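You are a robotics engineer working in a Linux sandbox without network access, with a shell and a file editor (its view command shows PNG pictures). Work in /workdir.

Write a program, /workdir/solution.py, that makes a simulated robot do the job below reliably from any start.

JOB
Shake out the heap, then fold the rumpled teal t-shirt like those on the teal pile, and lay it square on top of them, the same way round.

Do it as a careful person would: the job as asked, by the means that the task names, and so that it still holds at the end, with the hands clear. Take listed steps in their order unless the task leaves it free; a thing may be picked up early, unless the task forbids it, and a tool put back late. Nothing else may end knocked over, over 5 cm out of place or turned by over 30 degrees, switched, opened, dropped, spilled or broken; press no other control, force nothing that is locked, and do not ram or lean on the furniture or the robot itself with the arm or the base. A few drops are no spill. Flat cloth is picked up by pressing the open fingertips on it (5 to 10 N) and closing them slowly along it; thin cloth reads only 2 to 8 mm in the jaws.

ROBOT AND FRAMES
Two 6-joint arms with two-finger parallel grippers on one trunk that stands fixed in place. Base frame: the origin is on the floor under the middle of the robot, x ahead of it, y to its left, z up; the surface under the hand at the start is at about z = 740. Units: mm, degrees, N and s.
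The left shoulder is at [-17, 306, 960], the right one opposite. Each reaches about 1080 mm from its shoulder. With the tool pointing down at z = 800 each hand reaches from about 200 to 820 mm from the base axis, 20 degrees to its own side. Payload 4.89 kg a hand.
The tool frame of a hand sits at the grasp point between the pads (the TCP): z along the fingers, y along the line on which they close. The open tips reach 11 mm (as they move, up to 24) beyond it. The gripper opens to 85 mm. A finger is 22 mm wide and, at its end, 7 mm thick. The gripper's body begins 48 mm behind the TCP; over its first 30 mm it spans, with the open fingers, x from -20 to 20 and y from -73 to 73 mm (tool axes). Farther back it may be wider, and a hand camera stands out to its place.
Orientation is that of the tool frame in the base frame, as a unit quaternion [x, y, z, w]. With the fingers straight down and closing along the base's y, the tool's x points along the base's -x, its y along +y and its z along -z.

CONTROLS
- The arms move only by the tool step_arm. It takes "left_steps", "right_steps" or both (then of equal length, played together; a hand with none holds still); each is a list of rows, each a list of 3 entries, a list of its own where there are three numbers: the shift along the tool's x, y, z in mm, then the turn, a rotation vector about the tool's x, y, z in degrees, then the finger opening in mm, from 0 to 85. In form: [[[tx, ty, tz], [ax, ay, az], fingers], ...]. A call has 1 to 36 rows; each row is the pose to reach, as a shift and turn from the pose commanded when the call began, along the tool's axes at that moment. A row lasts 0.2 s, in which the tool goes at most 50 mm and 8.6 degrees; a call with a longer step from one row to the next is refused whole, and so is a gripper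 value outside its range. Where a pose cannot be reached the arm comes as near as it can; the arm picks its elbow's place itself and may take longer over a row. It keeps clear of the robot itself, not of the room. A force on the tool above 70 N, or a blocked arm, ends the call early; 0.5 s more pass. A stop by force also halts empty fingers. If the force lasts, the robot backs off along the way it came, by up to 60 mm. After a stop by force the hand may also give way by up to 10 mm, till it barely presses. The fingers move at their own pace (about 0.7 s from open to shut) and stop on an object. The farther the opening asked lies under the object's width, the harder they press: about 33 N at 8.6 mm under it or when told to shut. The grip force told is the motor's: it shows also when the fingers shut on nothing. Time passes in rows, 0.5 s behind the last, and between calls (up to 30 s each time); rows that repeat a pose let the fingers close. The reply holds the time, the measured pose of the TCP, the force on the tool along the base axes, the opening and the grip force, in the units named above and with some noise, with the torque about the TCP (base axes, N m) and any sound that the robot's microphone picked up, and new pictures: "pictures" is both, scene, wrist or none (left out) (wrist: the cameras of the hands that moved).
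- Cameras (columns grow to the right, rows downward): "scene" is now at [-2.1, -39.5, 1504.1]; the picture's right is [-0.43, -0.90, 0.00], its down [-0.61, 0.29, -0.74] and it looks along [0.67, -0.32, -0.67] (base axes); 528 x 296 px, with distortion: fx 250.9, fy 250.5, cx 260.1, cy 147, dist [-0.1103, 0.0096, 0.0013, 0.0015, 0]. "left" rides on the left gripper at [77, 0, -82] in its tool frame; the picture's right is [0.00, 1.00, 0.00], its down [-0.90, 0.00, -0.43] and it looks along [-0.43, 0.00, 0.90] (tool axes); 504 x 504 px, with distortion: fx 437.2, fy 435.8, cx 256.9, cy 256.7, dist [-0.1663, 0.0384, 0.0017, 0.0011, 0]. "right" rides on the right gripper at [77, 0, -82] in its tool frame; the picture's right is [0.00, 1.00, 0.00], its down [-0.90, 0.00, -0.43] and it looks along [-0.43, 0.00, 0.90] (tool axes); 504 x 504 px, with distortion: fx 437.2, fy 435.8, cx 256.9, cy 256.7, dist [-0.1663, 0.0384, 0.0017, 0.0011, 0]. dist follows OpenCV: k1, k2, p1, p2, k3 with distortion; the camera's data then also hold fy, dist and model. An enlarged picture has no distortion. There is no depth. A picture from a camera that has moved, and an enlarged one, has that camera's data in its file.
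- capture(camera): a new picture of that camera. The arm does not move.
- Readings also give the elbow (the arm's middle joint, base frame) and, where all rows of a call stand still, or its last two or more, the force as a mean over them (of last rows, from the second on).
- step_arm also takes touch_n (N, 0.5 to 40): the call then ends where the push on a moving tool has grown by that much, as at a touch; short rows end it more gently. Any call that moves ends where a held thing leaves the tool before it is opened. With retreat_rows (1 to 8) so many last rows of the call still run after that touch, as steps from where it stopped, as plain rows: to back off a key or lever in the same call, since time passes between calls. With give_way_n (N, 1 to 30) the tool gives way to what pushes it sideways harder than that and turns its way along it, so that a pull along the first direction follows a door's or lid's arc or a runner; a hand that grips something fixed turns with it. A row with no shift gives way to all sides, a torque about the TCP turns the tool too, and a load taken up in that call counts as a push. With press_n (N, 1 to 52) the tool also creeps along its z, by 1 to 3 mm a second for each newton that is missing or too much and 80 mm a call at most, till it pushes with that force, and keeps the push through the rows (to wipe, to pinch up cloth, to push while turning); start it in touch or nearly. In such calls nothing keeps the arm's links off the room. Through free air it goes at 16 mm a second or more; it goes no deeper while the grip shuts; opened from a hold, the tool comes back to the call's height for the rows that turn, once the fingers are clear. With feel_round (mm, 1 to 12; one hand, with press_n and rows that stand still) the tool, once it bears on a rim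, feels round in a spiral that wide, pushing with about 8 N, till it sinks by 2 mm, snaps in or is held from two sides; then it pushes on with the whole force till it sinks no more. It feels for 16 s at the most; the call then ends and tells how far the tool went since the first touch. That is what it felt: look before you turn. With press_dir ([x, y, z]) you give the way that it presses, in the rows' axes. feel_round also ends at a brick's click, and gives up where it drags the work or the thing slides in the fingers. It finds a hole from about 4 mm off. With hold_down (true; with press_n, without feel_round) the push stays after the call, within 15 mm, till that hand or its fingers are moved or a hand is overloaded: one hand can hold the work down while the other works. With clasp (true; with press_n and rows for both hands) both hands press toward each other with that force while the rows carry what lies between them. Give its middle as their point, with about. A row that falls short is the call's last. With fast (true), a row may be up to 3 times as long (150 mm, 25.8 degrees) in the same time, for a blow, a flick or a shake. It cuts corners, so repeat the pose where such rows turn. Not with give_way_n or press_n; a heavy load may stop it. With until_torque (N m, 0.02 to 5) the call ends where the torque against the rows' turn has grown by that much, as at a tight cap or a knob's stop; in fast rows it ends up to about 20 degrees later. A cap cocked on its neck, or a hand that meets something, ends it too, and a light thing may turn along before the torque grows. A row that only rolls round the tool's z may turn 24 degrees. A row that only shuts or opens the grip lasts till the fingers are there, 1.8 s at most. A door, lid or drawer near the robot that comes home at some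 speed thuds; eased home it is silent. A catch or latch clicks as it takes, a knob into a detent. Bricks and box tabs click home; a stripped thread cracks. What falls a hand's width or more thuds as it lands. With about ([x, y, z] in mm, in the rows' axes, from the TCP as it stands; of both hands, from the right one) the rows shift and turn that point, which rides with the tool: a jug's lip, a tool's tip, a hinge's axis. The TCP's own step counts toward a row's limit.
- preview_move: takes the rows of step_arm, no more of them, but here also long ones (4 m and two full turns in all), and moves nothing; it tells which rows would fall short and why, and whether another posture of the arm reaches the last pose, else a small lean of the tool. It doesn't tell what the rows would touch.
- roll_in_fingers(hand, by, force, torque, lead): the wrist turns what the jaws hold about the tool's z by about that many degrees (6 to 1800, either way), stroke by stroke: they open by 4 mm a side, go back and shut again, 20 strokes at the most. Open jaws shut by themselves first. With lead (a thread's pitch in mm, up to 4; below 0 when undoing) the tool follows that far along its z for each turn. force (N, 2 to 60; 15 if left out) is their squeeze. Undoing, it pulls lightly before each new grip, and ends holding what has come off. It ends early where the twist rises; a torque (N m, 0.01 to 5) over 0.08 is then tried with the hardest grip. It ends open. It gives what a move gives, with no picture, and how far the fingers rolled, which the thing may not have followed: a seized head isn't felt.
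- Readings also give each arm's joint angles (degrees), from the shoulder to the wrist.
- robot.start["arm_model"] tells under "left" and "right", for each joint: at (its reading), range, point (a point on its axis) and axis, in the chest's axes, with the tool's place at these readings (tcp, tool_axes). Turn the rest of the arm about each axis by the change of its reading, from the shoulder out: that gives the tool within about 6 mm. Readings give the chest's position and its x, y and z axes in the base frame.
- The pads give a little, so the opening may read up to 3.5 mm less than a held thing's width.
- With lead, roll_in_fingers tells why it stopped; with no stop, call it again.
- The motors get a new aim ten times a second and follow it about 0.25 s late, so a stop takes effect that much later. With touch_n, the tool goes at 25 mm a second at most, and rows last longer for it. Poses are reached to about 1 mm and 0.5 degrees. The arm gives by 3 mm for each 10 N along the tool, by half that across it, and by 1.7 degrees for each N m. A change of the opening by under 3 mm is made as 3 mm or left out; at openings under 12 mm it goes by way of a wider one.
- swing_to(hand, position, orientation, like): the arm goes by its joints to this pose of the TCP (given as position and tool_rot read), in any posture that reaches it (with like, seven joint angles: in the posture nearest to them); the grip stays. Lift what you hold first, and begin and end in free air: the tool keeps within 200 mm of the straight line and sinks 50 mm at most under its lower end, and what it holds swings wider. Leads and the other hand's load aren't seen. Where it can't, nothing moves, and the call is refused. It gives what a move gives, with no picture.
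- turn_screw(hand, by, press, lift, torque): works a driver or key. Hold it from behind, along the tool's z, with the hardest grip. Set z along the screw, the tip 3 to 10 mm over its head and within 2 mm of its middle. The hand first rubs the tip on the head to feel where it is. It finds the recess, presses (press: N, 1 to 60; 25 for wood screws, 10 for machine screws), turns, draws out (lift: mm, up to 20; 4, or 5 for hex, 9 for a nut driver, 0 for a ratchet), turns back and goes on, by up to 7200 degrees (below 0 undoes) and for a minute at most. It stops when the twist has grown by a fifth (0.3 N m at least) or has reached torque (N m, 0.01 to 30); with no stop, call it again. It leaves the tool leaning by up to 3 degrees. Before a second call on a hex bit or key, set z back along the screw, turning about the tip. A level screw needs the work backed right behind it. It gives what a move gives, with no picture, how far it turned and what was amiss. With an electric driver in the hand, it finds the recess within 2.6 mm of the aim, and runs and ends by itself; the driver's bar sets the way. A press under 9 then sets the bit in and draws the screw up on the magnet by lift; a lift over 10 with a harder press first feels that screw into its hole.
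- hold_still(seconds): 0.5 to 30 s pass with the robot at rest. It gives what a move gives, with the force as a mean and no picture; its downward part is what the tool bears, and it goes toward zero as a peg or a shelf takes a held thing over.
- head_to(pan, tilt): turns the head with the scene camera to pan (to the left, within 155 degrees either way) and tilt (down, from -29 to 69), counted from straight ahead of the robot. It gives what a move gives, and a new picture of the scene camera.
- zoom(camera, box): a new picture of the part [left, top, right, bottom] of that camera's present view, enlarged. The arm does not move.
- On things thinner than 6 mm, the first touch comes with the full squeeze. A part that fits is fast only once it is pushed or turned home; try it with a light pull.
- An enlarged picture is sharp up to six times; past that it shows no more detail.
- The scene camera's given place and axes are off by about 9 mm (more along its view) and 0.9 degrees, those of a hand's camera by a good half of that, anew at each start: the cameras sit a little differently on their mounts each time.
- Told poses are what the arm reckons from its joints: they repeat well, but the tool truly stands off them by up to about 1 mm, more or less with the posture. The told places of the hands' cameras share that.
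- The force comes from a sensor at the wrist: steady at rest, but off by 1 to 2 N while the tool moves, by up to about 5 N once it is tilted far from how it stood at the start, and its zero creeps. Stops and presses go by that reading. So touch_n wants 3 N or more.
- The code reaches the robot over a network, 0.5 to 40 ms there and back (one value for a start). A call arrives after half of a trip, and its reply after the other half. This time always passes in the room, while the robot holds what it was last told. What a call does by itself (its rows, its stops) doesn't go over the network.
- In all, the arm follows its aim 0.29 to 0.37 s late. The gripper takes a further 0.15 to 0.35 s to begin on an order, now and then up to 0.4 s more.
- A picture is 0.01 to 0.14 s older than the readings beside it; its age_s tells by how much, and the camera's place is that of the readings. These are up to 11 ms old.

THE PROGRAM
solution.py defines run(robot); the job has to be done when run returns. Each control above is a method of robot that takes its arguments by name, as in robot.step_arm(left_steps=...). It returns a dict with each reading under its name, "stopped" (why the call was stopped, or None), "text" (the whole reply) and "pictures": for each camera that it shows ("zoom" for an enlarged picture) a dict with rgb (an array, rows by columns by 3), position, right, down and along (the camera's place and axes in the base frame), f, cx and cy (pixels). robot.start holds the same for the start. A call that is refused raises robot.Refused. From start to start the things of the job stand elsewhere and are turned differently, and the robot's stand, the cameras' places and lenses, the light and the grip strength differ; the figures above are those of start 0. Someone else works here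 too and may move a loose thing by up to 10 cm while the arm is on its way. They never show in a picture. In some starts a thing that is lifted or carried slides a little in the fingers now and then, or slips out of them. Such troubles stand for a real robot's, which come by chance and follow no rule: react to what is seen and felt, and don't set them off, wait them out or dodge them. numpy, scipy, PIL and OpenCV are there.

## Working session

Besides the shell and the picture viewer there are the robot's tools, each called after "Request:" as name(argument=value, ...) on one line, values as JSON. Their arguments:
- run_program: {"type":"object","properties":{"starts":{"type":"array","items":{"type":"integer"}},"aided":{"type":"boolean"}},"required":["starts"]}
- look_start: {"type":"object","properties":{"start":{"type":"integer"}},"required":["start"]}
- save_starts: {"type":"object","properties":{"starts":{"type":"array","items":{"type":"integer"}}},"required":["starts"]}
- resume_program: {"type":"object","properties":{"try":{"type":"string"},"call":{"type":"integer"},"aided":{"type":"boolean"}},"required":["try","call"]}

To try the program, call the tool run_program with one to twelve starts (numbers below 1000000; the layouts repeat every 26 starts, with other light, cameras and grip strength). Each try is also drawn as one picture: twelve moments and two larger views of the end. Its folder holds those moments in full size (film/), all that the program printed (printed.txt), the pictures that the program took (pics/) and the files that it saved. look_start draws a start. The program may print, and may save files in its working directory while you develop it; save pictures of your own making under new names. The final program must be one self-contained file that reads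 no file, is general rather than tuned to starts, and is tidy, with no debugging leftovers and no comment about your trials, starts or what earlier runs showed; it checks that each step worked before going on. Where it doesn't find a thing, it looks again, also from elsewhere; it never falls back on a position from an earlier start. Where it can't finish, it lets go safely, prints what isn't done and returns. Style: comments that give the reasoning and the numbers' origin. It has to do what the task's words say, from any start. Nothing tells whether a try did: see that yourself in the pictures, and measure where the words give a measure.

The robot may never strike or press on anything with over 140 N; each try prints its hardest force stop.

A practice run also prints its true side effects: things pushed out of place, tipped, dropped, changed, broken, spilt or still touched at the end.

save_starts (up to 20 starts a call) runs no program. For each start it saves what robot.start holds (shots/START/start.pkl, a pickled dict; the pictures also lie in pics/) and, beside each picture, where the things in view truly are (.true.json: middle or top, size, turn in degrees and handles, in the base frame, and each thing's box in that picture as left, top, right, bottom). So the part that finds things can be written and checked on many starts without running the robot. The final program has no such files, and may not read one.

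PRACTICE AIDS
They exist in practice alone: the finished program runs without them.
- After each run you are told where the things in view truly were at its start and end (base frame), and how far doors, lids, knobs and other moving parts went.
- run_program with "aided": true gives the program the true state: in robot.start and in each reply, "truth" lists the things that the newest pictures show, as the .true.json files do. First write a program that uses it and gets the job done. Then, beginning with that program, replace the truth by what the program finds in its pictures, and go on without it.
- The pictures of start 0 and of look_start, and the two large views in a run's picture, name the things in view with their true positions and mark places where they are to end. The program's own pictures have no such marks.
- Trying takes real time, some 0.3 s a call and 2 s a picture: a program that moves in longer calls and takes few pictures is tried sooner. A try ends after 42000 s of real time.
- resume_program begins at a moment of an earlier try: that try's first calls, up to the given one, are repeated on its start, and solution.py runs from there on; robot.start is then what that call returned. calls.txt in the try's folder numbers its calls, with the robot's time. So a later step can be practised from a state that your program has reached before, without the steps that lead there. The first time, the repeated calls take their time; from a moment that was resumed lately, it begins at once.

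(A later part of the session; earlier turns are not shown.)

```bash
cd /workdir; cat dev/p1*.py
```

```text
"""Shake out a rumpled t-shirt, fold it like those on the pile and lay it on top of them.

Plan
  1. Take the heap by two corners, pull it taut, shake it and lay it down: the hem comes free.
  2. Take the hem and lay the shirt out face up, its collar away from the robot.
  3. For each side, lift the line of the fold till the side hangs free, and lay it back down
     on top of that side. This leaves a strip as wide as the pile, the sleeves underneath.
  4. Lift the strip where it is to be folded across, so that it hangs double, and draw it onto
     the pile with the collar half uppermost.
Every step ends with a look, and what is seen decides the next step; so a slip or a shirt that
someone has moved only costs a repeat. Units: mm, degrees, N; base frame.
"""
import cv2
import numpy as np
from scipy.ndimage import gaussian_filter1d, maximum_filter1d, minimum_filter1d
from scipy.optimize import least_squares
from scipy.spatial.transform import Rotation as Rot

HANDS = ('left', 'right')
SIDE = {'left': 1, 'right': -1}          # sign of y on each hand's side
UP = np.array([0.0, 0.0, 1.0])

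# The work place, measured in the scene camera's picture: a table in the corner of a room.
TABLE = 740.0
TABLE_AREA = (190, 890, -890, 590)       # x from, x to (back wall), y from, y to (left wall)

# The garment, measured lying flat.
SHIRT_WIDTH = 316.0
SHIRT_LENGTH = 428.0                     # hem to collar
ARMPIT = 255.0                           # from the hem
CUFF_SPAN = 480.0                        # with the sleeves spread; pulled taut they span 510
COLLAR_TIPS = 106                        # between the two ends of the collar, its highest points
PRINT_MIDDLE = 290.0                     # from the hem; the print covers some 3500 square mm
OPEN_SIDE = 0.44 * SHIRT_WIDTH           # a side that reaches farther from the axis is not yet folded
SHIRT_AREA = 140e3                       # of its outline, in square mm


class Setback(Exception):
    """A step did not work; the shirt has to be looked at afresh."""


def unit(degrees):
    return np.array([np.cos(np.radians(degrees)), np.sin(np.radians(degrees))])


def bearing(v):
    return float(np.degrees(np.arctan2(v[1], v[0])))


def wrap(degrees):
    return (degrees + 180) % 360 - 180


def leftward(v):
    return np.array([-v[1], v[0]])


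# ------------------------------------------------------------------------------------ seeing

class Camera:
    """One picture with its lens and its pose, corrected by the mount's error if that is known."""

    def __init__(self, pic, mount=None, clear_rows=None):
        self.rgb = pic['rgb']
        self.lens = np.array([[pic['f'], 0, pic['cx']], [0, pic.get('fy', pic['f']), pic['cy']], [0, 0, 1]])
        self.dist = np.array(pic.get('dist', [0] * 5), float)
        self.axes = np.array([pic['right'], pic['down'], pic['along']], float).T
        self.place = np.array(pic['position'], float)
        self.rows = clear_rows or len(self.rgb)      # below these, a hand camera sees its fingers
        if mount is not None:
            self.place = self.place + self.axes @ mount[:3]
            self.axes = self.axes @ Rot.from_rotvec(mount[3:], degrees=True).as_matrix()

    def pixels(self, points):
        """Columns and rows of base points; off the picture for those behind or far aside."""
        q = (points - self.place) @ self.axes
        x, y = q[..., 0] / np.maximum(q[..., 2], 1), q[..., 1] / np.maximum(q[..., 2], 1)
        k1, k2, p1, p2, _ = self.dist
        r2 = x * x + y * y
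        gain = 1 + k1 * r2 + k2 * r2 * r2
        u = self.lens[0, 2] + self.lens[0, 0] * (x * gain + 2 * p1 * x * y + p2 * (r2 + 2 * x * x))
        v = self.lens[1, 2] + self.lens[1, 1] * (y * gain + 2 * p2 * x * y + p1 * (r2 + 2 * y * y))
        return np.where(r2 < 2.5, u, -9).astype(np.float32), np.where(r2 < 2.5, v, -9).astype(np.float32)

    def slopes(self, pixels):
        """Right and down per unit of depth for these pixels, free of distortion."""
        return cv2.undistortPoints(np.asarray(pixels, float).reshape(-1, 1, 2), self.lens, self.dist)[:, 0]

    def behind(self, points, z):
        """Where the lines of sight through these points meet the level z."""
        d = points - self.place
        return (self.place + d * (z - self.place[2]) / d[..., 2:])[..., :2]


def tealness(rgb):
    """Green over red, which shade hardly changes: 0.3 to 0.45 on the cloth, about 0 on the table."""
    rgb = rgb.astype(np.float32)
    return (rgb[..., 1] - rgb[..., 0]) / (rgb[..., 1] + rgb[..., 0] + 10)


TEAL = 0.14                              # under half way: the cloth pales at its rounded edges

# Innermost and topmost point of either open fingertip in a hand camera's axes, from the gripper's size.
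FINGERTIPS = np.array([[-43.3, 36, 120.6], [-46, 21.2, 112.4], [43.3, 36, 120.6], [46, 21.2, 112.4]])
MOUNT_PLAY = np.array([3, 3, 5, 0.35, 0.35, 0.35])   # how far off a hand camera is said to sit
PIXEL = 0.0023                           # one pixel of a hand camera as a slope


def see_fingertips(pic):
    """The slopes at which the open fingertips show, and the rows above them; None if unclear."""
    cam = Camera(pic)
    rgb = cv2.GaussianBlur(cam.rgb, (0, 0), 0.8)
    light = rgb.max(axis=2)
    dark = (light < 0.5 * np.median(light[200:290])) & (tealness(rgb) < TEAL)
    dark[:290] = False                   # the tips show at about row 335, give or take 35
    labels = cv2.connectedComponents(cv2.morphologyEx(dark.astype(np.uint8), cv2.MORPH_OPEN, np.ones((5, 5))))[1]
    seen, top = [], len(rgb)
    for side, corner in ((-1, labels[440:, :60]), (1, labels[440:, -60:])):
        if not corner.any():
            return None
        rows, cols = np.nonzero(labels == np.bincount(corner[corner > 0]).argmax())
        slopes = cam.slopes(np.c_[cols, rows])
        seen += [side * np.sort(side * slopes[:, 0])[7], np.sort(slopes[:, 1])[5]]
        top = min(top, rows.min())
    return np.array(seen), int(top) - 6


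def mount_misfit(mount, seen):
    """How badly a mount error (shift, turn) explains the fingertips, and how unlikely it is."""
    q = (FINGERTIPS - mount[:3]) @ Rot.from_rotvec(mount[3:], degrees=True).as_matrix()
    expected = np.array([q[0, 0], q[1, 1], q[2, 0], q[3, 1]]) / q[:, 2]
    return np.r_[(expected - seen) / (1.5 * PIXEL), mount / MOUNT_PLAY]


class Shape:
    """A patch of teal seen from above: its outline (anticlockwise, a point each mm) and its print."""

    def __init__(self, outline, print_points, whole, cut):
        self.outline = outline
        self.print = print_points        # one point for each square mm of the white print
        self.whole = whole               # False if it runs out of the pictures
        self.cut = cut                   # for each point: the pile or a picture's edge ends the patch here
        moments = cv2.moments(outline.astype(np.float32))
        self.area = moments['m00']
        self.middle = np.array([moments['m10'], moments['m01']]) / self.area

    def bend(self, reach):
        """At each point: the inner angle between chords of that reach, and the way inward."""
        ahead = np.roll(self.outline, -reach, axis=0) - self.outline
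        back = np.roll(self.outline, reach, axis=0) - self.outline
        start = np.degrees(np.arctan2(ahead[:, 1], ahead[:, 0]))
        inner = (np.degrees(np.arctan2(back[:, 1], back[:, 0])) - start) % 360
        return inner, wrap(start + inner / 2)

    def corners(self, widest=130):
        """Corners as dicts: index, place, way inward, angle, and angle at the very tip."""
        inner, inward = self.bend(22)
        tip, _ = self.bend(7)
        both = inner + tip
        best = np.min([np.roll(both, k) for k in range(-20, 21)], axis=0)
        return [dict(index=i, place=self.outline[i], inward=inward[i], angle=inner[i], tip=tip[i])
                for i in np.nonzero((both == best) & (inner < widest) & ~maximum_filter1d(self.cut, 9, mode='wrap'))[0]]


def top_view(cams, area, z, hide=None):
    """A map of area = (x from, to, y from, to) at the level z, a pixel to the mm, and what of it was seen.

    Each spot is read from the camera that looks down on it most steeply. hide lists the corners
    of something solid, the pile, whose picture is blacked out.
    """
    xs, ys = np.arange(area[0], area[1], dtype=np.float32), np.arange(area[2], area[3], dtype=np.float32)
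    grid = np.dstack([*np.meshgrid(xs, ys), np.full((len(ys), len(xs)), z, np.float32)])
    rgb, steepest = np.zeros(grid.shape, np.float32), np.zeros(grid.shape[:2])
    for cam in cams:
        u, v = cam.pixels(grid)
        steep = (cam.place[2] - z) / np.linalg.norm(grid - cam.place, axis=2)
        use = (u > 1) & (u < cam.rgb.shape[1] - 2) & (v > 1) & (v < cam.rows - 2) & (steep > steepest)
        view = cv2.GaussianBlur(cv2.remap(cam.rgb, u, v, cv2.INTER_LINEAR, borderMode=cv2.BORDER_REPLICATE), (0, 0), 1)
        if hide is not None:
            cv2.fillConvexPoly(view, cv2.convexHull((cam.behind(hide, z) - [xs[0], ys[0]]).astype(np.int32)), (0, 0, 0))
        rgb[use], steepest[use] = view[use], steep[use]
    return rgb, steepest > 0


def shapes(cams, area, z, hide=None, least=2500):
    """The teal patches in a top view that cover at least so many square mm, the largest first."""
    rgb, seen = top_view(cams, area, z, hide)
    teal, light = tealness(rgb), rgb[..., 0]
    blue = (rgb[..., 2] - rgb[..., 1]) / (rgb[..., 2] + rgb[..., 1] + 1)
    origin = np.array([area[0], area[2]], float)
    unseen = cv2.erode(seen.astype(np.uint8), np.ones((5, 5)), borderValue=0) == 0
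    blank = cv2.dilate((rgb.max(axis=2) == 0).astype(np.uint8), np.ones((7, 7))) > 0
    mask = cv2.morphologyEx((teal > TEAL).astype(np.uint8), cv2.MORPH_OPEN, np.ones((3, 3)))
    # Where the print runs over an edge, its lines (up to 10 mm wide) must not notch the outline.
    mask = cv2.morphologyEx(mask, cv2.MORPH_CLOSE, cv2.getStructuringElement(cv2.MORPH_ELLIPSE, (15, 15)))
    found = []
    for contour in cv2.findContours(mask, cv2.RETR_EXTERNAL, cv2.CHAIN_APPROX_NONE)[0]:
        if cv2.contourArea(contour) < least:
            continue
        inside = cv2.drawContours(np.zeros_like(mask), [contour], 0, 1, -1) > 0
        if np.median((teal - blue)[inside]) < 0.18:  # the cloth gives 0.23 or more, the robot's blue caps 0.15 at most
            continue
        points = contour[:, 0].astype(float)
        if cv2.contourArea(contour, oriented=True) < 0:
            points = points[::-1]
        points = np.mean([np.roll(points, k, axis=0) for k in range(-2, 3)], axis=0)
        run = np.r_[0, np.cumsum(np.linalg.norm(np.diff(points, axis=0), axis=1))]
        outline = np.c_[[np.interp(np.arange(run[-1]), run, points[:, k]) for k in (0, 1)]].T + origin
        white = inside & (teal < TEAL) & (light > 2 * np.median(light[inside]))
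        white &= cv2.erode(inside.astype(np.uint8), np.ones((7, 7))) > 0
        cut = blank[tuple(np.round(outline - origin).astype(int).T[::-1])]
        found.append(Shape(outline, np.argwhere(white)[:, ::-1] + origin, not (inside & unseen).any(), cut))
    return sorted(found, key=lambda shape: -shape.area)


def shift_of(shape, cam, xy, z, hide, reach=20):
    """How far the shape's outline near xy lies from where it was, as a close view shows it.

    Also gives the part of the view that even then does not match. Along a straight edge nothing
    can be told, so a shift costs a little.
    """
    x, y = np.round(xy).astype(int)
    rgb, seen = top_view([cam], (x - 90, x + 91, y - 90, y + 91), z, hide)
    now = np.where(tealness(rgb) > TEAL, 1, -1) * seen
    then = np.full((181 + 2 * reach,) * 2, -1, np.float32)
    cv2.fillPoly(then, [np.round(shape.outline - [x - 90 - reach, y - 90 - reach]).astype(np.int32)], 1)
    wrong = (seen.sum() - cv2.matchTemplate(then, now.astype(np.float32), cv2.TM_CCORR)) / 2
    shifts = reach - np.indices(wrong.shape)[::-1].reshape(2, -1).T
    best = np.argmin(wrong.ravel() + 1.5 * (shifts ** 2).sum(axis=1))
    return shifts[best].astype(float), wrong.ravel()[best] / max(seen.sum(), 1)


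def around(xy, half):
    """The part of the table within half a side of xy (a little more where cloth stands up before a wall)."""
    return (int(max(xy[0] - half, TABLE_AREA[0] - 20)), int(min(xy[0] + half, TABLE_AREA[1] + 40)),
            int(max(xy[1] - half, TABLE_AREA[2])), int(min(xy[1] + half, TABLE_AREA[3] + 20)))


class Frame:
    """Axes on the table that lie along a garment: (s, w) = toward the collar, to the left of that."""

    def __init__(self, origin, along):
        self.origin = np.asarray(origin, float)
        self.along = along / np.linalg.norm(along)
        self.across = leftward(self.along)

    def of(self, xy):
        return (np.asarray(xy) - self.origin) @ np.c_[self.along, self.across]

    def at(self, s, w):
        return self.origin + s * self.along + w * self.across


def line_fit(points):
    """Slope and offset of w over s, fitted once more without the worst fifth (puckers, stray corners)."""
    fit = np.polyfit(*points.T, 1)
    off = np.abs(np.polyval(fit, points[:, 0]) - points[:, 1])
    return np.polyfit(*points[off <= np.percentile(off, 80)].T, 1)


class Oblong:
    """A folded garment's outline as an oblong: a frame at its middle, its length and its width."""

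    def __init__(self, shape, along):
        frame = Frame(shape.middle, along)
        for _ in range(3):               # turn the frame till both long edges lie evenly about it
            p = frame.of(shape.outline)
            low, high = p[:, 0].min(), p[:, 0].max()
            flanks = p[(p[:, 0] > low + 25) & (p[:, 0] < high - 45)]     # the shoulders slope over 45 mm
            left, right = line_fit(flanks[flanks[:, 1] > 0]), line_fit(flanks[flanks[:, 1] < 0])
            slope, offset = (left + right) / 2
            frame = Frame(frame.at((low + high) / 2, offset), frame.along + slope * frame.across)
        p = frame.of(shape.outline)
        self.shape, self.frame = shape, frame
        self.length, self.width = np.ptp(p[:, 0]), left[1] - right[1]
        sides = np.where(p[:, 1] > 0, p[:, 1] - np.polyval(left, p[:, 0]), np.polyval(right, p[:, 0]) - p[:, 1])
        self.overhang = sides.max()      # how far anything stands out beyond the straight sides


def find_hem(shape):
    """The two corners of the hem, in the outline's order, or None.

    The hem is the one straight edge of the body's width from which two straight sides run off at
    right angles; at the top the sleeves spoil that. Folds can look much the same, so a tucked-in
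    corner is forgiven only when nearly all of the shirt shows.
    """
    if shape.area < 0.6 * SHIRT_AREA:    # hung from the cuffs, it shows three quarters
        return None
    least, narrowest = (60, 0.8) if shape.area > 0.85 * SHIRT_AREA else (45, 0.88)       # flaws in mm, part of the width
    best, corners, count = None, shape.corners(140), len(shape.outline)
    for a in corners:
        for b in corners:
            chord = b['place'] - a['place']
            width, between = np.linalg.norm(chord), (b['index'] - a['index']) % count
            if not narrowest < width / SHIRT_WIDTH < 1.12 or between > 1.25 * SHIRT_WIDTH:
                continue
            p = Frame(a['place'], chord).of(np.roll(shape.outline, -a['index'], axis=0))
            sides = p[-130], p[(between + 130) % count] - [width, 0]     # half way up to the armpits
            flaw = np.abs(p[:between, 1]).max() + sum(abs(side[0]) for side in sides) / 2 + abs(width - SHIRT_WIDTH) / 3
            if flaw < least and min(side[1] for side in sides) > 95:
                best, least = (a, b), flaw
    return best


def collar_of(shape, frame):
    """The point midway between the collar's two tips, which stand out at the far end of the frame."""
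    p = frame.of(shape.outline)
    column = np.round(p[:, 1] - p[:, 1].min()).astype(int)
    top = np.full(column.max() + 1, p[:, 0].max() - 60)
    np.maximum.at(top, column, p[:, 0])
    both = gaussian_filter1d(maximum_filter1d(top, 3), 3)
    both = (both[COLLAR_TIPS:] + both[:-COLLAR_TIPS]) / 2
    return frame.at(both.max() + 2, p[:, 1].min() + np.argmax(both) + COLLAR_TIPS / 2)


def collar_tips(shape, frame):
    """w of the outermost sharp points, left and right, about the collar at the far end of the frame; or None."""
    p = frame.of(shape.outline)
    collar = frame.of(collar_of(shape, frame))
    angle = shape.bend(7)[0]
    sharp = (angle < 140) & (angle == minimum_filter1d(angle, 13, mode='wrap'))
    w = p[sharp & (p[:, 0] > collar[0] - 16) & (np.abs(p[:, 1] - collar[1]) < COLLAR_TIPS / 2 + 12), 1]
    return (w.max(), w.min()) if len(w) > 1 else None


def find_collar(shape):
    """A frame at the collar if that points away from the robot, with the print below it; else None."""
    if len(shape.print) < 1500:
        return None
    mark = shape.print.mean(axis=0)
    frame = Frame(mark, unit(0))
    for _ in range(3):
        collar = collar_of(shape, frame)
        frame = Frame(collar, collar - mark)
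    fits = abs(np.linalg.norm(collar - mark) - (SHIRT_LENGTH - PRINT_MIDDLE)) < 20 and abs(bearing(frame.along)) < 30
    return frame if fits else None


class Spread:
    """A shape read as the shirt with its collar away from the robot, its sides open or folded under.

    The frame starts at the middle of the hem. straight tells whether the reading fits: the shirt
    lies face up at its full length, with a straight hem.
    """

    def __init__(self, shape):
        self.shape, self.straight = shape, False
        frame = Frame(shape.middle, unit(0))
        for _ in range(3):
            p = frame.of(shape.outline)
            foot = p[:, 0].min()
            # Between the hem's corners, which may be tucked in, and the sleeves.
            body = p[(p[:, 0] > foot + 60) & (p[:, 0] < foot + 0.8 * ARMPIT)]
            if min((body[:, 1] > 0).sum(), (body[:, 1] < 0).sum()) < 50:
                return
            edges = {side: line_fit(body[side * body[:, 1] > 0]) for side in (1, -1)}
            middle = np.polyval(edges[1] + edges[-1], foot) / 2
            hem = p[(p[:, 0] < foot + 60) & (np.abs(p[:, 1] - middle) < 55)]
            if len(hem) < 50:
                return
            hem_line = line_fit(hem[:, ::-1])
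            slope = np.median([edges[1][0], edges[-1][0], -hem_line[0]])
            last, frame = frame, Frame(frame.origin, frame.along + slope * frame.across)
        collar = collar_of(shape, last)
        top, axis = last.of(collar)
        # A side that is still open lies half a width from the axis, which fixes the axis best.
        waist = foot + ARMPIT / 2
        halves = {side: side * (np.polyval(edge, waist) - axis) for side, edge in edges.items()}
        aside = [axis + side * (half - SHIRT_WIDTH / 2) for side, half in halves.items() if half > OPEN_SIDE]
        along = collar - last.at(waist, np.mean(aside)) if aside else frame.along
        self.length = top - np.polyval(hem_line, axis)
        self.frame = Frame(collar - self.length * along / np.linalg.norm(along), along)
        self.reach = {side: (side * self.frame.of(shape.outline)[:, 1]).max() for side in (1, -1)}
        mark = self.frame.of(shape.print).mean(axis=0) if len(shape.print) > 1000 else np.zeros(2)
        self.straight = (abs(self.length - SHIRT_LENGTH) < 17 and abs(bearing(along)) < 20
                         and np.linalg.norm(mark - [PRINT_MIDDLE, 0]) < 35
                         and max(halves.values()) < 0.57 * SHIRT_WIDTH and abs(hem_line[0]) < 0.15
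                         and np.abs(np.polyval(hem_line, hem[:, 1]) - hem[:, 0]).max() < 10)

    def edge(self, side, s):
        """How far from the axis a side that is folded under lies at s."""
        p = self.frame.of(self.shape.outline) * [1, side]
        return np.polyval(line_fit(p[(p[:, 1] > 0) & (np.abs(p[:, 0] - self.length / 2) < 0.4 * self.length)]), s)

    def end(self, sign, w):
        """s of the shoulder (+1) or the hem (-1) just inward of w."""
        p = self.frame.of(self.shape.outline)
        return sign * (sign * p[np.abs(p[:, 1] - 0.9 * w) < 8, 0]).max()
```

```bash
cd /workdir; cat dev/p2_motion.py
```

```text
# ------------------------------------------------------------------------------------ moving

TIP = 24.0                               # nearly shut, the fingers end this far beyond the TCP
SHOULDER = {'left': np.array([60.0, 420, 960]), 'right': np.array([60.0, -420, 960])}   # on the first axes
ARM_SPAN = 805.0                         # upper arm and forearm are 817 long (the arm model), less a reserve
ARM_FOLDED = 165.0                       # what they span with the elbow at the end of its range, and a reserve


class Pose:
    """Where the fingertips are, how the hand is turned, and its opening.

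    yaw is the way that the hand's camera faces (the fingers close across it); lean is the level
    way in which the fingers point, as long as they are degrees off the vertical. A pose is one
    vector, so that poses can be blended without the wrist taking a short cut over its limit.
    """

    def __init__(self, tip, yaw, lean=(0, 0), jaw=0):
        self.v = np.array([*tip, yaw, *lean, jaw], float)
        self.tip, self.lean = self.v[:3], self.v[4:6]
        self.yaw, self.jaw = self.v[3], self.v[6]

    def but(self, xy=None, z=None, yaw=None, lean=None, jaw=None):
        return Pose([*(self.tip[:2] if xy is None else xy), self.tip[2] if z is None else z],
                    self.yaw if yaw is None else yaw, self.lean if lean is None else lean,
                    self.jaw if jaw is None else jaw)

    def raised(self, by):
        return self.but(z=self.tip[2] + by)

    def toward(self, other, part):
        v = self.v + part * (other.v - self.v)
        return Pose(v[:3], v[3], v[4:6], other.jaw)

    def rot(self):
        return (Rot.from_rotvec([self.lean[1], -self.lean[0], 0], degrees=True)
                * Rot.from_euler('z', self.yaw, degrees=True) * Rot.from_quat([0, 1, 0, 0]))

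    def tcp(self):
        return self.tip - TIP * self.rot().apply(UP)


def heading(hand, xy):
    return bearing(np.asarray(xy)[:2] - SHOULDER[hand][:2])


def wrist_point(hand, pose):
    """The end of the forearm. From the arm model: the wrist's middle lies 242 mm behind the TCP,
    134 mm inward of the arm's plane and 100 mm beyond the forearm's end."""
    along = pose.rot().apply(UP)
    middle = pose.tcp() - 242 * along - SHOULDER[hand]
    turn = bearing(middle) + SIDE[hand] * np.degrees(np.arcsin(min(1, 134 / np.hypot(*middle[:2]))))
    normal = np.r_[leftward(unit(turn)), 0]
    link = np.cross(along, normal)
    end = middle - 100 * link / np.linalg.norm(link)
    return SHOULDER[hand] + end - normal * (end @ normal)


def in_reach(hand, pose):
    """True if the arm gets there with its wrist (60 mm in radius) and hand (up to 70) clear of the walls."""
    end = wrist_point(hand, pose)
    middle = pose.tcp() - 242 * pose.rot().apply(UP)
    camera = pose.tcp() + pose.rot().apply([77, 0, -82])
    return (ARM_FOLDED < np.linalg.norm(end - SHOULDER[hand]) < ARM_SPAN and np.hypot(*(middle - SHOULDER[hand])[:2]) > 255
            and abs(pose.yaw - heading(hand, end)) < 165 and end[1] < TABLE_AREA[3] - 65
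            and max(middle[0] + 65, pose.tip[0] + 50, camera[0] + 30) < TABLE_AREA[1]
            and max(middle[1] + 65, pose.tip[1] + 50, camera[1] + 30) < TABLE_AREA[3])


def uncrossed(left, right):
    """True if the arms, seen from above, keep a wrist's width apart at these places, and more than if they swapped."""
    def gap(*places):
        a, b = (np.linspace(SHOULDER[hand][:2], xy, 40) for hand, xy in zip(HANDS, places))
        return np.linalg.norm(a[:, None] - b, axis=2).min()
    return gap(left, right) > max(100, gap(right, left) - 30)


def reaching(hand, pose):
    """The pose, with the fingers pointed away from the shoulder or toward it as far as the arm's reach asks."""
    outward = unit(heading(hand, pose.tip))
    for _ in range(20):
        span = np.linalg.norm(wrist_point(hand, pose) - SHOULDER[hand])
        if span > ARM_SPAN:
            pose = pose.but(lean=pose.lean + 2 * outward)
        elif span < ARM_FOLDED or np.hypot(*(pose.tcp() - 242 * pose.rot().apply(UP) - SHOULDER[hand])[:2]) < 255:
            pose = pose.but(lean=pose.lean - 2 * outward)
    return pose


class Arms:
    """Moves the hands through poses given in the base frame."""

    def __init__(self, robot):
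        self.robot = robot
        self.reply = robot.start
        self.pose = {}
        for hand in HANDS:
            opening = self.reply[hand + '_opening']
            self.pose[hand] = self.measured(hand, heading(hand, self.reply[hand + '_position']),
                                            min(opening, 85) if opening > 15 else 0)

    def measured(self, hand, near_yaw, jaw):
        rot = Rot.from_quat(self.reply[hand + '_tool_rot'])
        along = rot.apply(UP)
        lean = np.degrees(np.arccos(np.clip(-along[2], -1, 1))) * unit(bearing(along))
        yaw = bearing((Rot.from_rotvec([-lean[1], lean[0], 0], degrees=True) * rot).apply([-1, 0, 0]))
        return Pose(self.reply[hand + '_position'] + TIP * along, near_yaw + wrap(yaw - near_yaw), lean, jaw)

    def opening(self, hand):
        return self.reply[hand + '_opening']

    def holds(self, hand):
        return self.pose[hand].jaw == 0 and self.opening(hand) > 0.5     # one ply reads 0.7 mm, empty jaws 0

    def span(self):
        return np.linalg.norm(self.pose['left'].tip - self.pose['right'].tip)

    def steps(self, hand, poses):
        """The poses as the robot takes them: shifts and turns in the hand's present axes."""
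        back, tcp = self.pose[hand].rot().inv(), self.pose[hand].tcp()
        return [[back.apply(p.tcp() - tcp).tolist(), (back * p.rot()).as_rotvec(degrees=True).tolist(), float(p.jaw)] for p in poses]

    def keep_apart(self, stages):
        """Asks the robot, without moving, whether the arms stay clear of each other through these stages."""
        stages = [self.pose] + stages
        rows = {hand + '_steps': self.steps(hand, [a[hand].toward(b[hand], k / 6) for a, b in zip(stages, stages[1:]) for k in range(1, 7)])
                for hand in HANDS}
        return 'other arm' not in self.robot.preview_move(**rows)['text']

    def play(self, rows, look=False, **options):
        """Runs one pose a row for each hand given. Raises Setback if they don't get there."""
        count = len(next(iter(rows.values())))
        for first in range(0, count, 36):
            call = dict(options, **{hand + '_steps': self.steps(hand, poses[first:first + 36]) for hand, poses in rows.items()})
            if look and first + 36 >= count:
                call['pictures'] = 'wrist'
            self.reply = self.robot.step_arm(**call)
            short = False
            for hand, poses in rows.items():
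                aim = poses[first:first + 36][-1]
                jaw = self.pose[hand].jaw if self.reply['stopped'] else aim.jaw
                got = self.measured(hand, aim.yaw, jaw)
                off = np.linalg.norm(got.tip - aim.tip)
                if 'press_n' in options:             # the aim now lies deeper: 3 mm for 10 N
                    self.pose[hand] = aim.but(z=got.tip[2] - 0.3 * max(0, self.reply[hand + '_ft_force'][2]))
                else:
                    self.pose[hand] = got if self.reply['stopped'] or off > 12 else aim
                    short |= off > 12
            if self.reply['stopped'] and 'touch_n' in options:
                return
            if self.reply['stopped'] or short:
                raise Setback(self.reply['stopped'] or 'an arm fell short')

    def move(self, paths, stride=47.0, look=False, **options):
        """Goes through each hand's poses in straight lines, the hands in step, stride mm a row at most."""
        paths = {hand: path if isinstance(path, list) else [path] for hand, path in paths.items()}
        rows, at = {hand: [] for hand in paths}, dict(self.pose)
        for goals in zip(*paths.values()):
            count = 1
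            for hand, goal in zip(paths, goals):
                turn = abs(goal.yaw - at[hand].yaw), np.linalg.norm(goal.lean - at[hand].lean)
                count = max(count, np.linalg.norm(goal.tip - at[hand].tip) / stride, np.hypot(*turn) / 8)
            count = int(np.ceil(count))
            for hand, goal in zip(paths, goals):
                rows[hand] += [at[hand].toward(goal, (k + 1) / count) for k in range(count)]
                at[hand] = goal
        if look:                         # a picture may be 0.14 s old: be at rest by then
            for hand in paths:
                rows[hand].append(at[hand])
        self.play(rows, look, **options)
```

```bash
cd /workdir; sed -n 1,330p dev/p3_job.py
```

```text
# ------------------------------------------------------------------------------------ the job

SURVEY_HEIGHT = 350.0                    # of the tips: the cameras are then 430 up and together see the whole shirt
HOVER = 75.0                             # of the tips, for a close look before a pinch
PINCH_FORCE = 6.0                        # within the 5 to 10 N that flat cloth asks for
SMOOTH_FORCE = 3.0                       # the least that the wrist feels reliably; more would drag the plies beneath
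TWO_PLIES = 1.8                          # the jaws read more than this when they hold front and back
# A pinch gathers the cloth between the open fingertips. It has to take every ply that lies there,
# so the opening grows with their number; a wider one than needed leaves a pucker.
CORNER_JAW, SIDE_JAW, HEM_JAW, STRIP_JAW = 24.0, 30.0, 36.0, 56.0
CORNER_INSET = 13.0                      # from a right-angled corner: both open fingertips stand on cloth

# Ways of both hands along the lane, as (x, height). The cloth trails behind them.
SHAKE_AT = (560, 440)                    # the shirt, 428 long, hangs clear of the table
LAY_AWAY = ((450, 400), (470, 320), (760, 40), (800, 8))     # from the cuffs, 330 above the hem
LAY_NEAR = ((310, 445), (330, 400), (670, 40), (715, 8))     # from the collar or a side, all within easy reach
# From the hem: a first, low pass spreads the sleeves; in the second the collar just leaves the table and unfolds.
LAY_TOWARD = ((730, 290), (560, 290), (350, 30), (650, 260), (745, 425), (745, 385), (640, 335), (360, 30), (310, 5))

# Far off points that tell the way to a corner of the shirt once it is laid down.
HUNG_LOWEST = (-3000, 0)                 # toward the robot
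CUFFS_ASIDE = ((550, 3000), (550, -3000))                    # when the collar points away

# By one hand, as (x, height, from the lane toward that hand): a diagonal of the shirt is 515 long.
TRAIL = ((330, 520, -100), (345, 430, -90), (700, 40, 130), (760, 8, 160))

# Lifting a side: (inward, up) at the top. Side and sleeve, 150 mm, must hang free; for the second
# side no more than the strip's width may leave the table, or the first would fall open.
FIRST_LIFT, SECOND_LIFT = (175, 200), (152, 168)
# A fold is round, and it rolls outward by some 5 mm whenever it leaves the table. So the first is
# pinched inside the pile's edge, and the second less than the pile's width from where the first lies.
# Much less would not do: at a width of 158 mm the two flaps would meet and bunch up.
FIRST_INSET, SECOND_INSET = 8.5, 5.0
FROM_HEM, FROM_SHOULDER = 16.0, 26.0     # of those pinches: half the open jaws, and more where the shoulder slopes
FLARE = 4.0                              # the hem's pinch draws its corner in, so it sits this much farther out
STRETCH = 7.0                            # the hands part by this much, or the fold would sag and lie wavy
STRIP_SPREAD = 54.0                      # of the pinches from the strip's middle: amid the flaps, the wrists just clear
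TOE_IN = 12.0                            # fingers that point inward keep the hanging flaps from swinging out
LEAST_TOE_IN = 5.0                       # parts the wrists by 40 mm, which they need close to the right shoulder
# Drawing the hanging strip onto the pile, as (way still to go, height) in parts of its hanging length.
# Its ends first dip behind the pile, whose edge bends them the right way; a deep dip would drag the pile.
DRAW = ((1.3, 0.9), (1.0, 0.75), (0.74, 0.59), (0.44, 0.39), (0.15, 0.19))
PACKET = 30.0                            # thickness of the shirt when folded
TOLERANCE, STICKING_OUT = 25.0, 15.0     # as the job has them
STRIP_TOLERANCE = 18.0                   # for its width and its collar's place; the last fold may add to either
PILE_RIM = 3.0                           # of the pile's rounded edge, which pales against the board and is not outlined
ROUNDS = 32                              # of looking and doing; the job takes seven if nothing goes wrong


class Job:
    def __init__(self, robot):
        self.robot = robot
        self.arms = Arms(robot)
        self.mount = {hand: np.zeros(6) for hand in HANDS}
        self.clear_rows = {hand: 295 for hand in HANDS}
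        self.fingertips = {}
        self.pile = None                 # an Oblong
        self.pile_top = None
        self.lane = None                 # y of the middle of the shirt when laid out
        self.tried = []                  # the names of the steps begun so far
        self.shaken = False
        self.laid_out = False            # by the hem, and not let hang since: no sleeve can be hidden beneath it
        self.aims = None                 # two points toward which the best corners to take next lie
        self.missed = []                 # the places of corners that were tried since the shirt was last lifted
        self.near_pile = False           # the shirt was last held over the pile
        self.on_pile = False

    # ---- looking

    def hand_camera(self, hand):
        return Camera(self.arms.reply['pictures'][hand], self.mount[hand], self.clear_rows[hand])

    def pile_block(self, margin):
        """The corners of the pile, widened by a margin."""
        pile = self.pile
        return np.array([[*pile.frame.at(s * (pile.length / 2 + margin), w * (pile.width / 2 + margin)), z]
                         for s in (-1, 1) for w in (-1, 1) for z in (TABLE, self.pile_top + 3)])

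    @staticmethod
    def over(xy, yaw, ahead, z):
        """The pose at height z from which xy lies so far ahead of the camera, which rides 77 mm behind the tips."""
        return Pose([*(xy - (ahead - 77) * unit(yaw)), z], yaw, jaw=CORNER_JAW)

    def stand_clear(self, hands=HANDS):
        """Hands open, high and to the sides, where neither arm hides the table from the head."""
        poses = {'left': Pose([450, 300, 1050], 0, jaw=85), 'right': Pose([450, -400, 1100], 0, jaw=85)}
        self.arms.move({hand: poses[hand] for hand in hands})

    def from_head(self, z, hide=None, wanted=lambda shape: True):
        """Teal shapes on the table as the head sees them: straight ahead, else to either side."""
        self.stand_clear()
        for pan in (0, -35, 35):
            self.robot.head_to(pan=pan, tilt=50)
            pic = self.robot.zoom(camera='scene', box=[70, 50, 470, 275])['pictures']['zoom']
            area = (TABLE_AREA[0], TABLE_AREA[1] + 100, *TABLE_AREA[2:])
            found = [shape for shape in shapes([Camera(pic)], area, z, hide) if wanted(shape)]
            if found:
                return found
        return []

    def calibrate_hands(self):
        """A first guess at how each hand camera sits, from where it sees the open fingertips."""
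        for x in (450, 520, 600):        # they show best before the bare table
            self.arms.move({'left': Pose([x, 250, 1020], 0, jaw=85), 'right': Pose([x, -560, 1020], 0, jaw=85)}, look=True)
            for hand in set(HANDS) - set(self.fingertips):
                found = see_fingertips(self.arms.reply['pictures'][hand])
                fit = found and least_squares(mount_misfit, np.zeros(6), args=(found[0],))
                if fit and fit.cost < 15:
                    self.fingertips[hand], self.clear_rows[hand] = found
                    self.mount[hand] = fit.x
            if len(self.fingertips) == 2:
                break

    def find_pile(self):
        """Finds the pile from the head, then measures it with the right hand's camera.

        Its print, seen from several sides, also gives its height and the last of the cameras' errors.
        """
        rough_top = TABLE + 45           # a board and two folded shirts; only a first guess
        printed = self.from_head(rough_top, wanted=lambda shape: len(shape.print) > 300)
        if not printed:
            raise Setback('the pile is not in sight')
        # Should the loose shirt show its print too, the pile is the more compact of the two.
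        mark = max(printed, key=lambda shape: shape.area / len(shape.outline) ** 2).print.mean(axis=0)
        views = []
        for hand, yaw, ahead, height in (('right', 0, 115, 300), ('right', 90, 60, 300), ('right', 90, 170, 300), ('left', -65, 150, 235)):
            pose = self.over(mark, yaw, ahead, rough_top + height)
            if hand == 'left':
                self.arms.move({'right': Pose([430, -680, 1050], 60, jaw=CORNER_JAW), 'left': Pose([420, 50, 1020], yaw, jaw=CORNER_JAW)})
            if in_reach(hand, pose):
                self.arms.move({hand: pose}, look=True)
                views.append((hand, self.arms.reply['pictures'][hand]))
        self.arms.move({'left': Pose([450, 100, 1000], -45, jaw=CORNER_JAW)})
        self.pile_top = self.calibrate(views, mark, rough_top)
        self.pile = self.measure_pile([Camera(pic, self.mount[hand], self.clear_rows[hand]) for hand, pic in views if hand == 'right'], mark)
        # The right sleeve is to lie 20 mm clear of the pile, the left hand to keep off the wall.
        self.lane = float(np.clip(self.pile_block(20)[:, 1].max() + CUFF_SPAN / 2, 100, 160))

    def calibrate(self, views, mark, z):
        """Fits both mounts and the print's place to all views of the print; returns its height."""
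        cams = [Camera(pic, self.mount[hand], self.clear_rows[hand]) for hand, pic in views]
        x, y = mark.astype(int)
        patch = tealness(top_view(cams[:1], (x - 45, x + 46, y - 45, y + 46), z)[0])
        sights = []
        for cam, (hand, pic) in zip(cams, views):
            match = cv2.matchTemplate(tealness(top_view([cam], (x - 75, x + 76, y - 75, y + 76), z)[0]), patch, cv2.TM_CCOEFF_NORMED)
            _, quality, _, shift = cv2.minMaxLoc(cv2.resize(match, None, fx=5, fy=5, interpolation=cv2.INTER_CUBIC))
            if quality > 0.6:
                q = (np.r_[(np.array(shift) - 2) / 5 - 30 + [x, y], z] - cam.place) @ cam.axes
                sights.append((hand, pic, q[:2] / q[2]))
        if len(sights) < 3:
            raise Setback('the print on the pile could not be followed from view to view')

        def misfit(v):
            mounts = dict(zip(HANDS, v[:12].reshape(2, 6)))
            parts = [mount_misfit(mounts[h], self.fingertips[h]) if h in self.fingertips else mounts[h] / MOUNT_PLAY for h in HANDS]
            for hand, pic, slopes in sights:
                cam = Camera(pic, mounts[hand])
                q = (v[12:] - cam.place) @ cam.axes
                parts.append((q[:2] / q[2] - slopes) / PIXEL)
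            return np.concatenate(parts)

        fit = least_squares(misfit, np.r_[self.mount['left'], self.mount['right'], x, y, z])
        if fit.cost > 40:                # some 13 terms are spare, so an honest fit leaves about 7
            raise Setback('the views of the pile disagree')
        self.mount = dict(zip(HANDS, fit.x[:12].reshape(2, 6)))
        return fit.x[14]

    def measure_pile(self, cams, near):
        """The pile's outline, which its rounded edges put some 8 mm under its top."""
        found = [s for s in shapes(cams, around(near, 220), self.pile_top - 8) if s.whole and len(s.print) > 300]
        if not found:
            raise Setback('the pile is not wholly in view')
        shape = min(found, key=lambda s: np.linalg.norm(s.middle - near))
        box = cv2.boxPoints(cv2.minAreaRect(shape.outline.astype(np.float32)))
        pile = Oblong(shape, max(box[1] - box[0], box[2] - box[1], key=np.linalg.norm).astype(float))
        if pile.overhang > 25:
            raise Setback('something lies against the pile')
        # The print is on the chest, some 25 mm off the middle and away from the collar.
        return Oblong(shape, -pile.frame.along) if pile.frame.of(shape.print)[:, 0].mean() > 0 else pile

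    def look_down_on_pile(self):
        """The right hand's camera plumb over the pile, where the height of an edge hardly shifts it."""
        frame = self.pile.frame
        view = Pose([*frame.at(0, 44), self.pile_top + 330], bearing(frame.across), -16 * frame.across, CORNER_JAW)
        self.arms.move({'left': Pose([450, 130, 1000], -70, jaw=CORNER_JAW), 'right': reaching('right', view)}, look=True)
        return self.hand_camera('right')

    def survey(self, xy, z=3):
        """The shirt about xy, each half seen from above by one hand; z is the height of its edges."""
        for _ in range(2):
            xy = np.clip(xy, [400, -150], [650, 220])        # where both hands get above it
            self.arms.move({hand: reaching(hand, self.over(xy, -90 * SIDE[hand], 240, TABLE + SURVEY_HEIGHT)) for hand in HANDS}, look=True)
            found = shapes([self.hand_camera(hand) for hand in HANDS], around(xy, 340), TABLE + z, self.pile_block(8))
            if not found:
                raise Setback('the shirt is not where it was laid')
            if found[0].whole:
                break
            xy = (found[0].outline.min(axis=0) + found[0].outline.max(axis=0)) / 2
        return found[0]

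    def find_shirt(self):
        """The loose shirt wherever it lies: first from the head, then from above."""
        found = self.from_head(TABLE + 25, self.pile_block(25))
        if not found:
            self.on_pile = self.near_pile            # the one place where it can't be told from the other shirts
            raise Setback('the shirt is not in sight')
        xy = found[0].middle
        if xy[1] > -170:
            return self.survey(xy)
        # The left hand doesn't reach so far; meanwhile it comes as near as it may.
        view = reaching('right', self.over(xy, 0, 105, TABLE + 345))
        self.arms.move({'right': view, 'left': Pose([480, max(60, xy[1] + 330), 950], -55, jaw=CORNER_JAW)}, look=True)
        found = shapes([self.hand_camera('right')], around(xy, 330), TABLE + 3, self.pile_block(8))
        if not found:
            raise Setback('the shirt is not where the head saw it')
        return found[0]

    # ---- taking hold and letting go

    @staticmethod
    def pinch_pose(hand, xy, yaws, jaw):
        """The pose that sets both fingertips down at xy, leaning no more than the arm's reach asks; or None."""
        yaws = [heading(hand, xy) + wrap(yaw - heading(hand, xy)) for yaw in yaws]
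        for tilt in range(0, 37, 4):
            for yaw in yaws:
                for lean in (tilt, -tilt):
                    # A leaning finger, 22 mm wide, stands on the edge that is nearer the wrist.
                    pose = Pose([*(xy + np.clip(lean / 2, -5, 5) * unit(yaw)), TABLE + 11 * np.sin(np.radians(tilt))],
                                yaw, lean * unit(yaw), jaw)
                    if in_reach(hand, pose) and in_reach(hand, pose.raised(HOVER)):
                        return pose
        return None

    def corner_pose(self, hand, corner):
        inward = corner['inward']
        return self.pinch_pose(hand, corner['place'] + CORNER_INSET * unit(inward), (inward, inward + 180), CORNER_JAW)

    def take_corners(self, corners):
        """Pinches up a corner of the heap with each hand given, after a close look at it."""
        poses = {hand: self.corner_pose(hand, corner) for hand, corner in corners.items()}
        self.missed += [corner['place'] for corner in corners.values()]
        self.arms.move({hand: [pose.raised(130), pose.raised(HOVER)] for hand, pose in poses.items()}, look=True)   # over the heap
        for hand, corner in corners.items():
            place = corner['place']
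            seen = shapes([self.hand_camera(hand)], around(place, 70), TABLE + 3, self.pile_block(8), least=400)
            near = [c['place'] - place for shape in seen for c in shape.corners(150)
                    if np.linalg.norm(c['place'] - place) < 22 and abs(wrap(c['inward'] - corner['inward'])) < 50]
            if near:
                poses[hand] = poses[hand].but(xy=poses[hand].tip[:2] + min(near, key=np.linalg.norm))
            elif not any(np.linalg.norm(shape.outline - place, axis=1).min() < 8 for shape in seen):
                raise Setback('the heap has moved')
        self.pinch(poses, 2, least=0.5, firm=True)

    def take(self, shape, poses, thickness, firm=False):
        """Pinches a flat shape at these poses, put right by a close look."""
        if None in poses.values():
            raise Setback('the shirt lies out of reach')
        self.arms.move({hand: pose.raised(HOVER) for hand, pose in poses.items()}, look=True)
        for hand, pose in poses.items():
            shift, wrong = shift_of(shape, self.hand_camera(hand), pose.tip[:2], TABLE + thickness, self.pile_block(8))
            if wrong > 0.16 or np.abs(shift).max() > 17:     # the height of a fold alone spoils less than half as much
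                raise Setback('the shirt has moved')
            poses[hand] = pose.but(xy=pose.tip[:2] + shift)
        self.pinch(poses, thickness, TWO_PLIES, firm)

    def pinch(self, poses, thickness, least, firm):
        """Sets the open fingertips on cloth of that thickness, presses, and shuts them along it.

        A hand whose jaws then read less than least tries again with a wider opening.
        """
        arms, todo = self.arms, dict(poses)
        for attempt in range(3):
            arms.move({hand: [pose.raised(thickness + 14), pose.raised(thickness + 1)] for hand, pose in todo.items()})
            arms.play({hand: [arms.pose[hand]] * 3 + [arms.pose[hand].but(jaw=0)] for hand in todo}, press_n=PINCH_FORCE)
            for _ in range(2 if firm else 0):        # jaws that stalled on the soft ridge bite once more
                slack = [hand for hand in todo if arms.reply[hand + '_grasp_force'] < 10]
                if slack:
                    arms.play({hand: [arms.pose[hand].but(jaw=jaw) for jaw in (max(8, arms.opening(hand) + 3.5), 0)] for hand in slack})
            todo = {hand: pose.but(jaw=pose.jaw + 6) for hand, pose in todo.items() if arms.opening(hand) < least}
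            if not todo or attempt == 2 or (attempt and all(arms.holds(hand) for hand in todo)):
                break
            self.let_go(todo, max(pose.jaw for pose in todo.values()))
        self.check_hold(poses)
        self.aims, self.missed = None, []

    def check_hold(self, hands):
        for hand in hands:
            if not self.arms.holds(hand):
                raise Setback('the %s hand holds no cloth' % hand)

    def follow(self, stages, **options):
        """Carries the cloth through these stages, each a pose for every hand that holds it."""
        self.arms.move({hand: [stage[hand] for stage in stages] for hand in stages[0]}, **options)
        self.check_hold(stages[0])

    def let_go(self, hands, jaw):
        """Opens, gives the fingers two rows to do so, and lifts them out."""
        opened = {hand: self.arms.pose[hand].but(jaw=jaw) for hand in hands}
        self.arms.move({hand: [pose, pose.raised(15), pose.raised(60)] for hand, pose in opened.items()})

    def sweep_off(self, beyond):
        """Opens and leaves by these poses beyond the fold, so that the trailing finger tips the pinched ridge over."""
        paths = {}
        for hand, goal in beyond.items():
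            pose = self.arms.pose[hand].but(jaw=goal.jaw)
            paths[hand] = [pose, pose.raised(2), pose.raised(4), goal.raised(6), reaching(hand, goal.raised(60))]
        self.arms.move(paths, stride=25)

    def pair(self, x, z, span, yaw=0):
        """Both hands span apart across the lane, their cameras turned outward by yaw."""
        lean = (np.clip((x - 740) / 5, 0, 15), 0)            # keeps the wrists off the back wall
        return {hand: reaching(hand, Pose([x, self.lane + SIDE[hand] * span / 2, TABLE + z], -yaw * SIDE[hand], lean)) for hand in HANDS}

    def trail(self, hand):
        """Lifts the shirt clear by one hand and lays it down drawn out, so that a corner lies at its far end."""
        stages = [reaching(hand, self.arms.pose[hand].but(z=TABLE + 400))] + [self.pair(x, z, 2 * y, 45)[hand] for x, z, y in TRAIL]
        self.follow([{hand: pose} for pose in stages])
        self.let_go([hand], CORNER_JAW)
        self.aims, self.laid_out, self.near_pile = (stages[-1].tip[:2], HUNG_LOWEST), False, False

    def put_down(self, gently):
        """Empties the hands and lifts them. If gently, cloth that is in the air is laid down first."""
        arms = self.arms
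        keep = [hand for hand in HANDS if gently and arms.holds(hand) and arms.pose[hand].tip[2] > TABLE + 40][:1]
        free = {hand: pose.but(jaw=40) for hand, pose in arms.pose.items() if hand not in keep}
        # Up, and forward too where a shoulder would be in the way.
        arms.move({hand: [pose] * 3 + [reaching(hand, Pose(np.maximum(pose.tip, [400, -np.inf, TABLE + 220]), pose.yaw, pose.lean, pose.jaw))]
```

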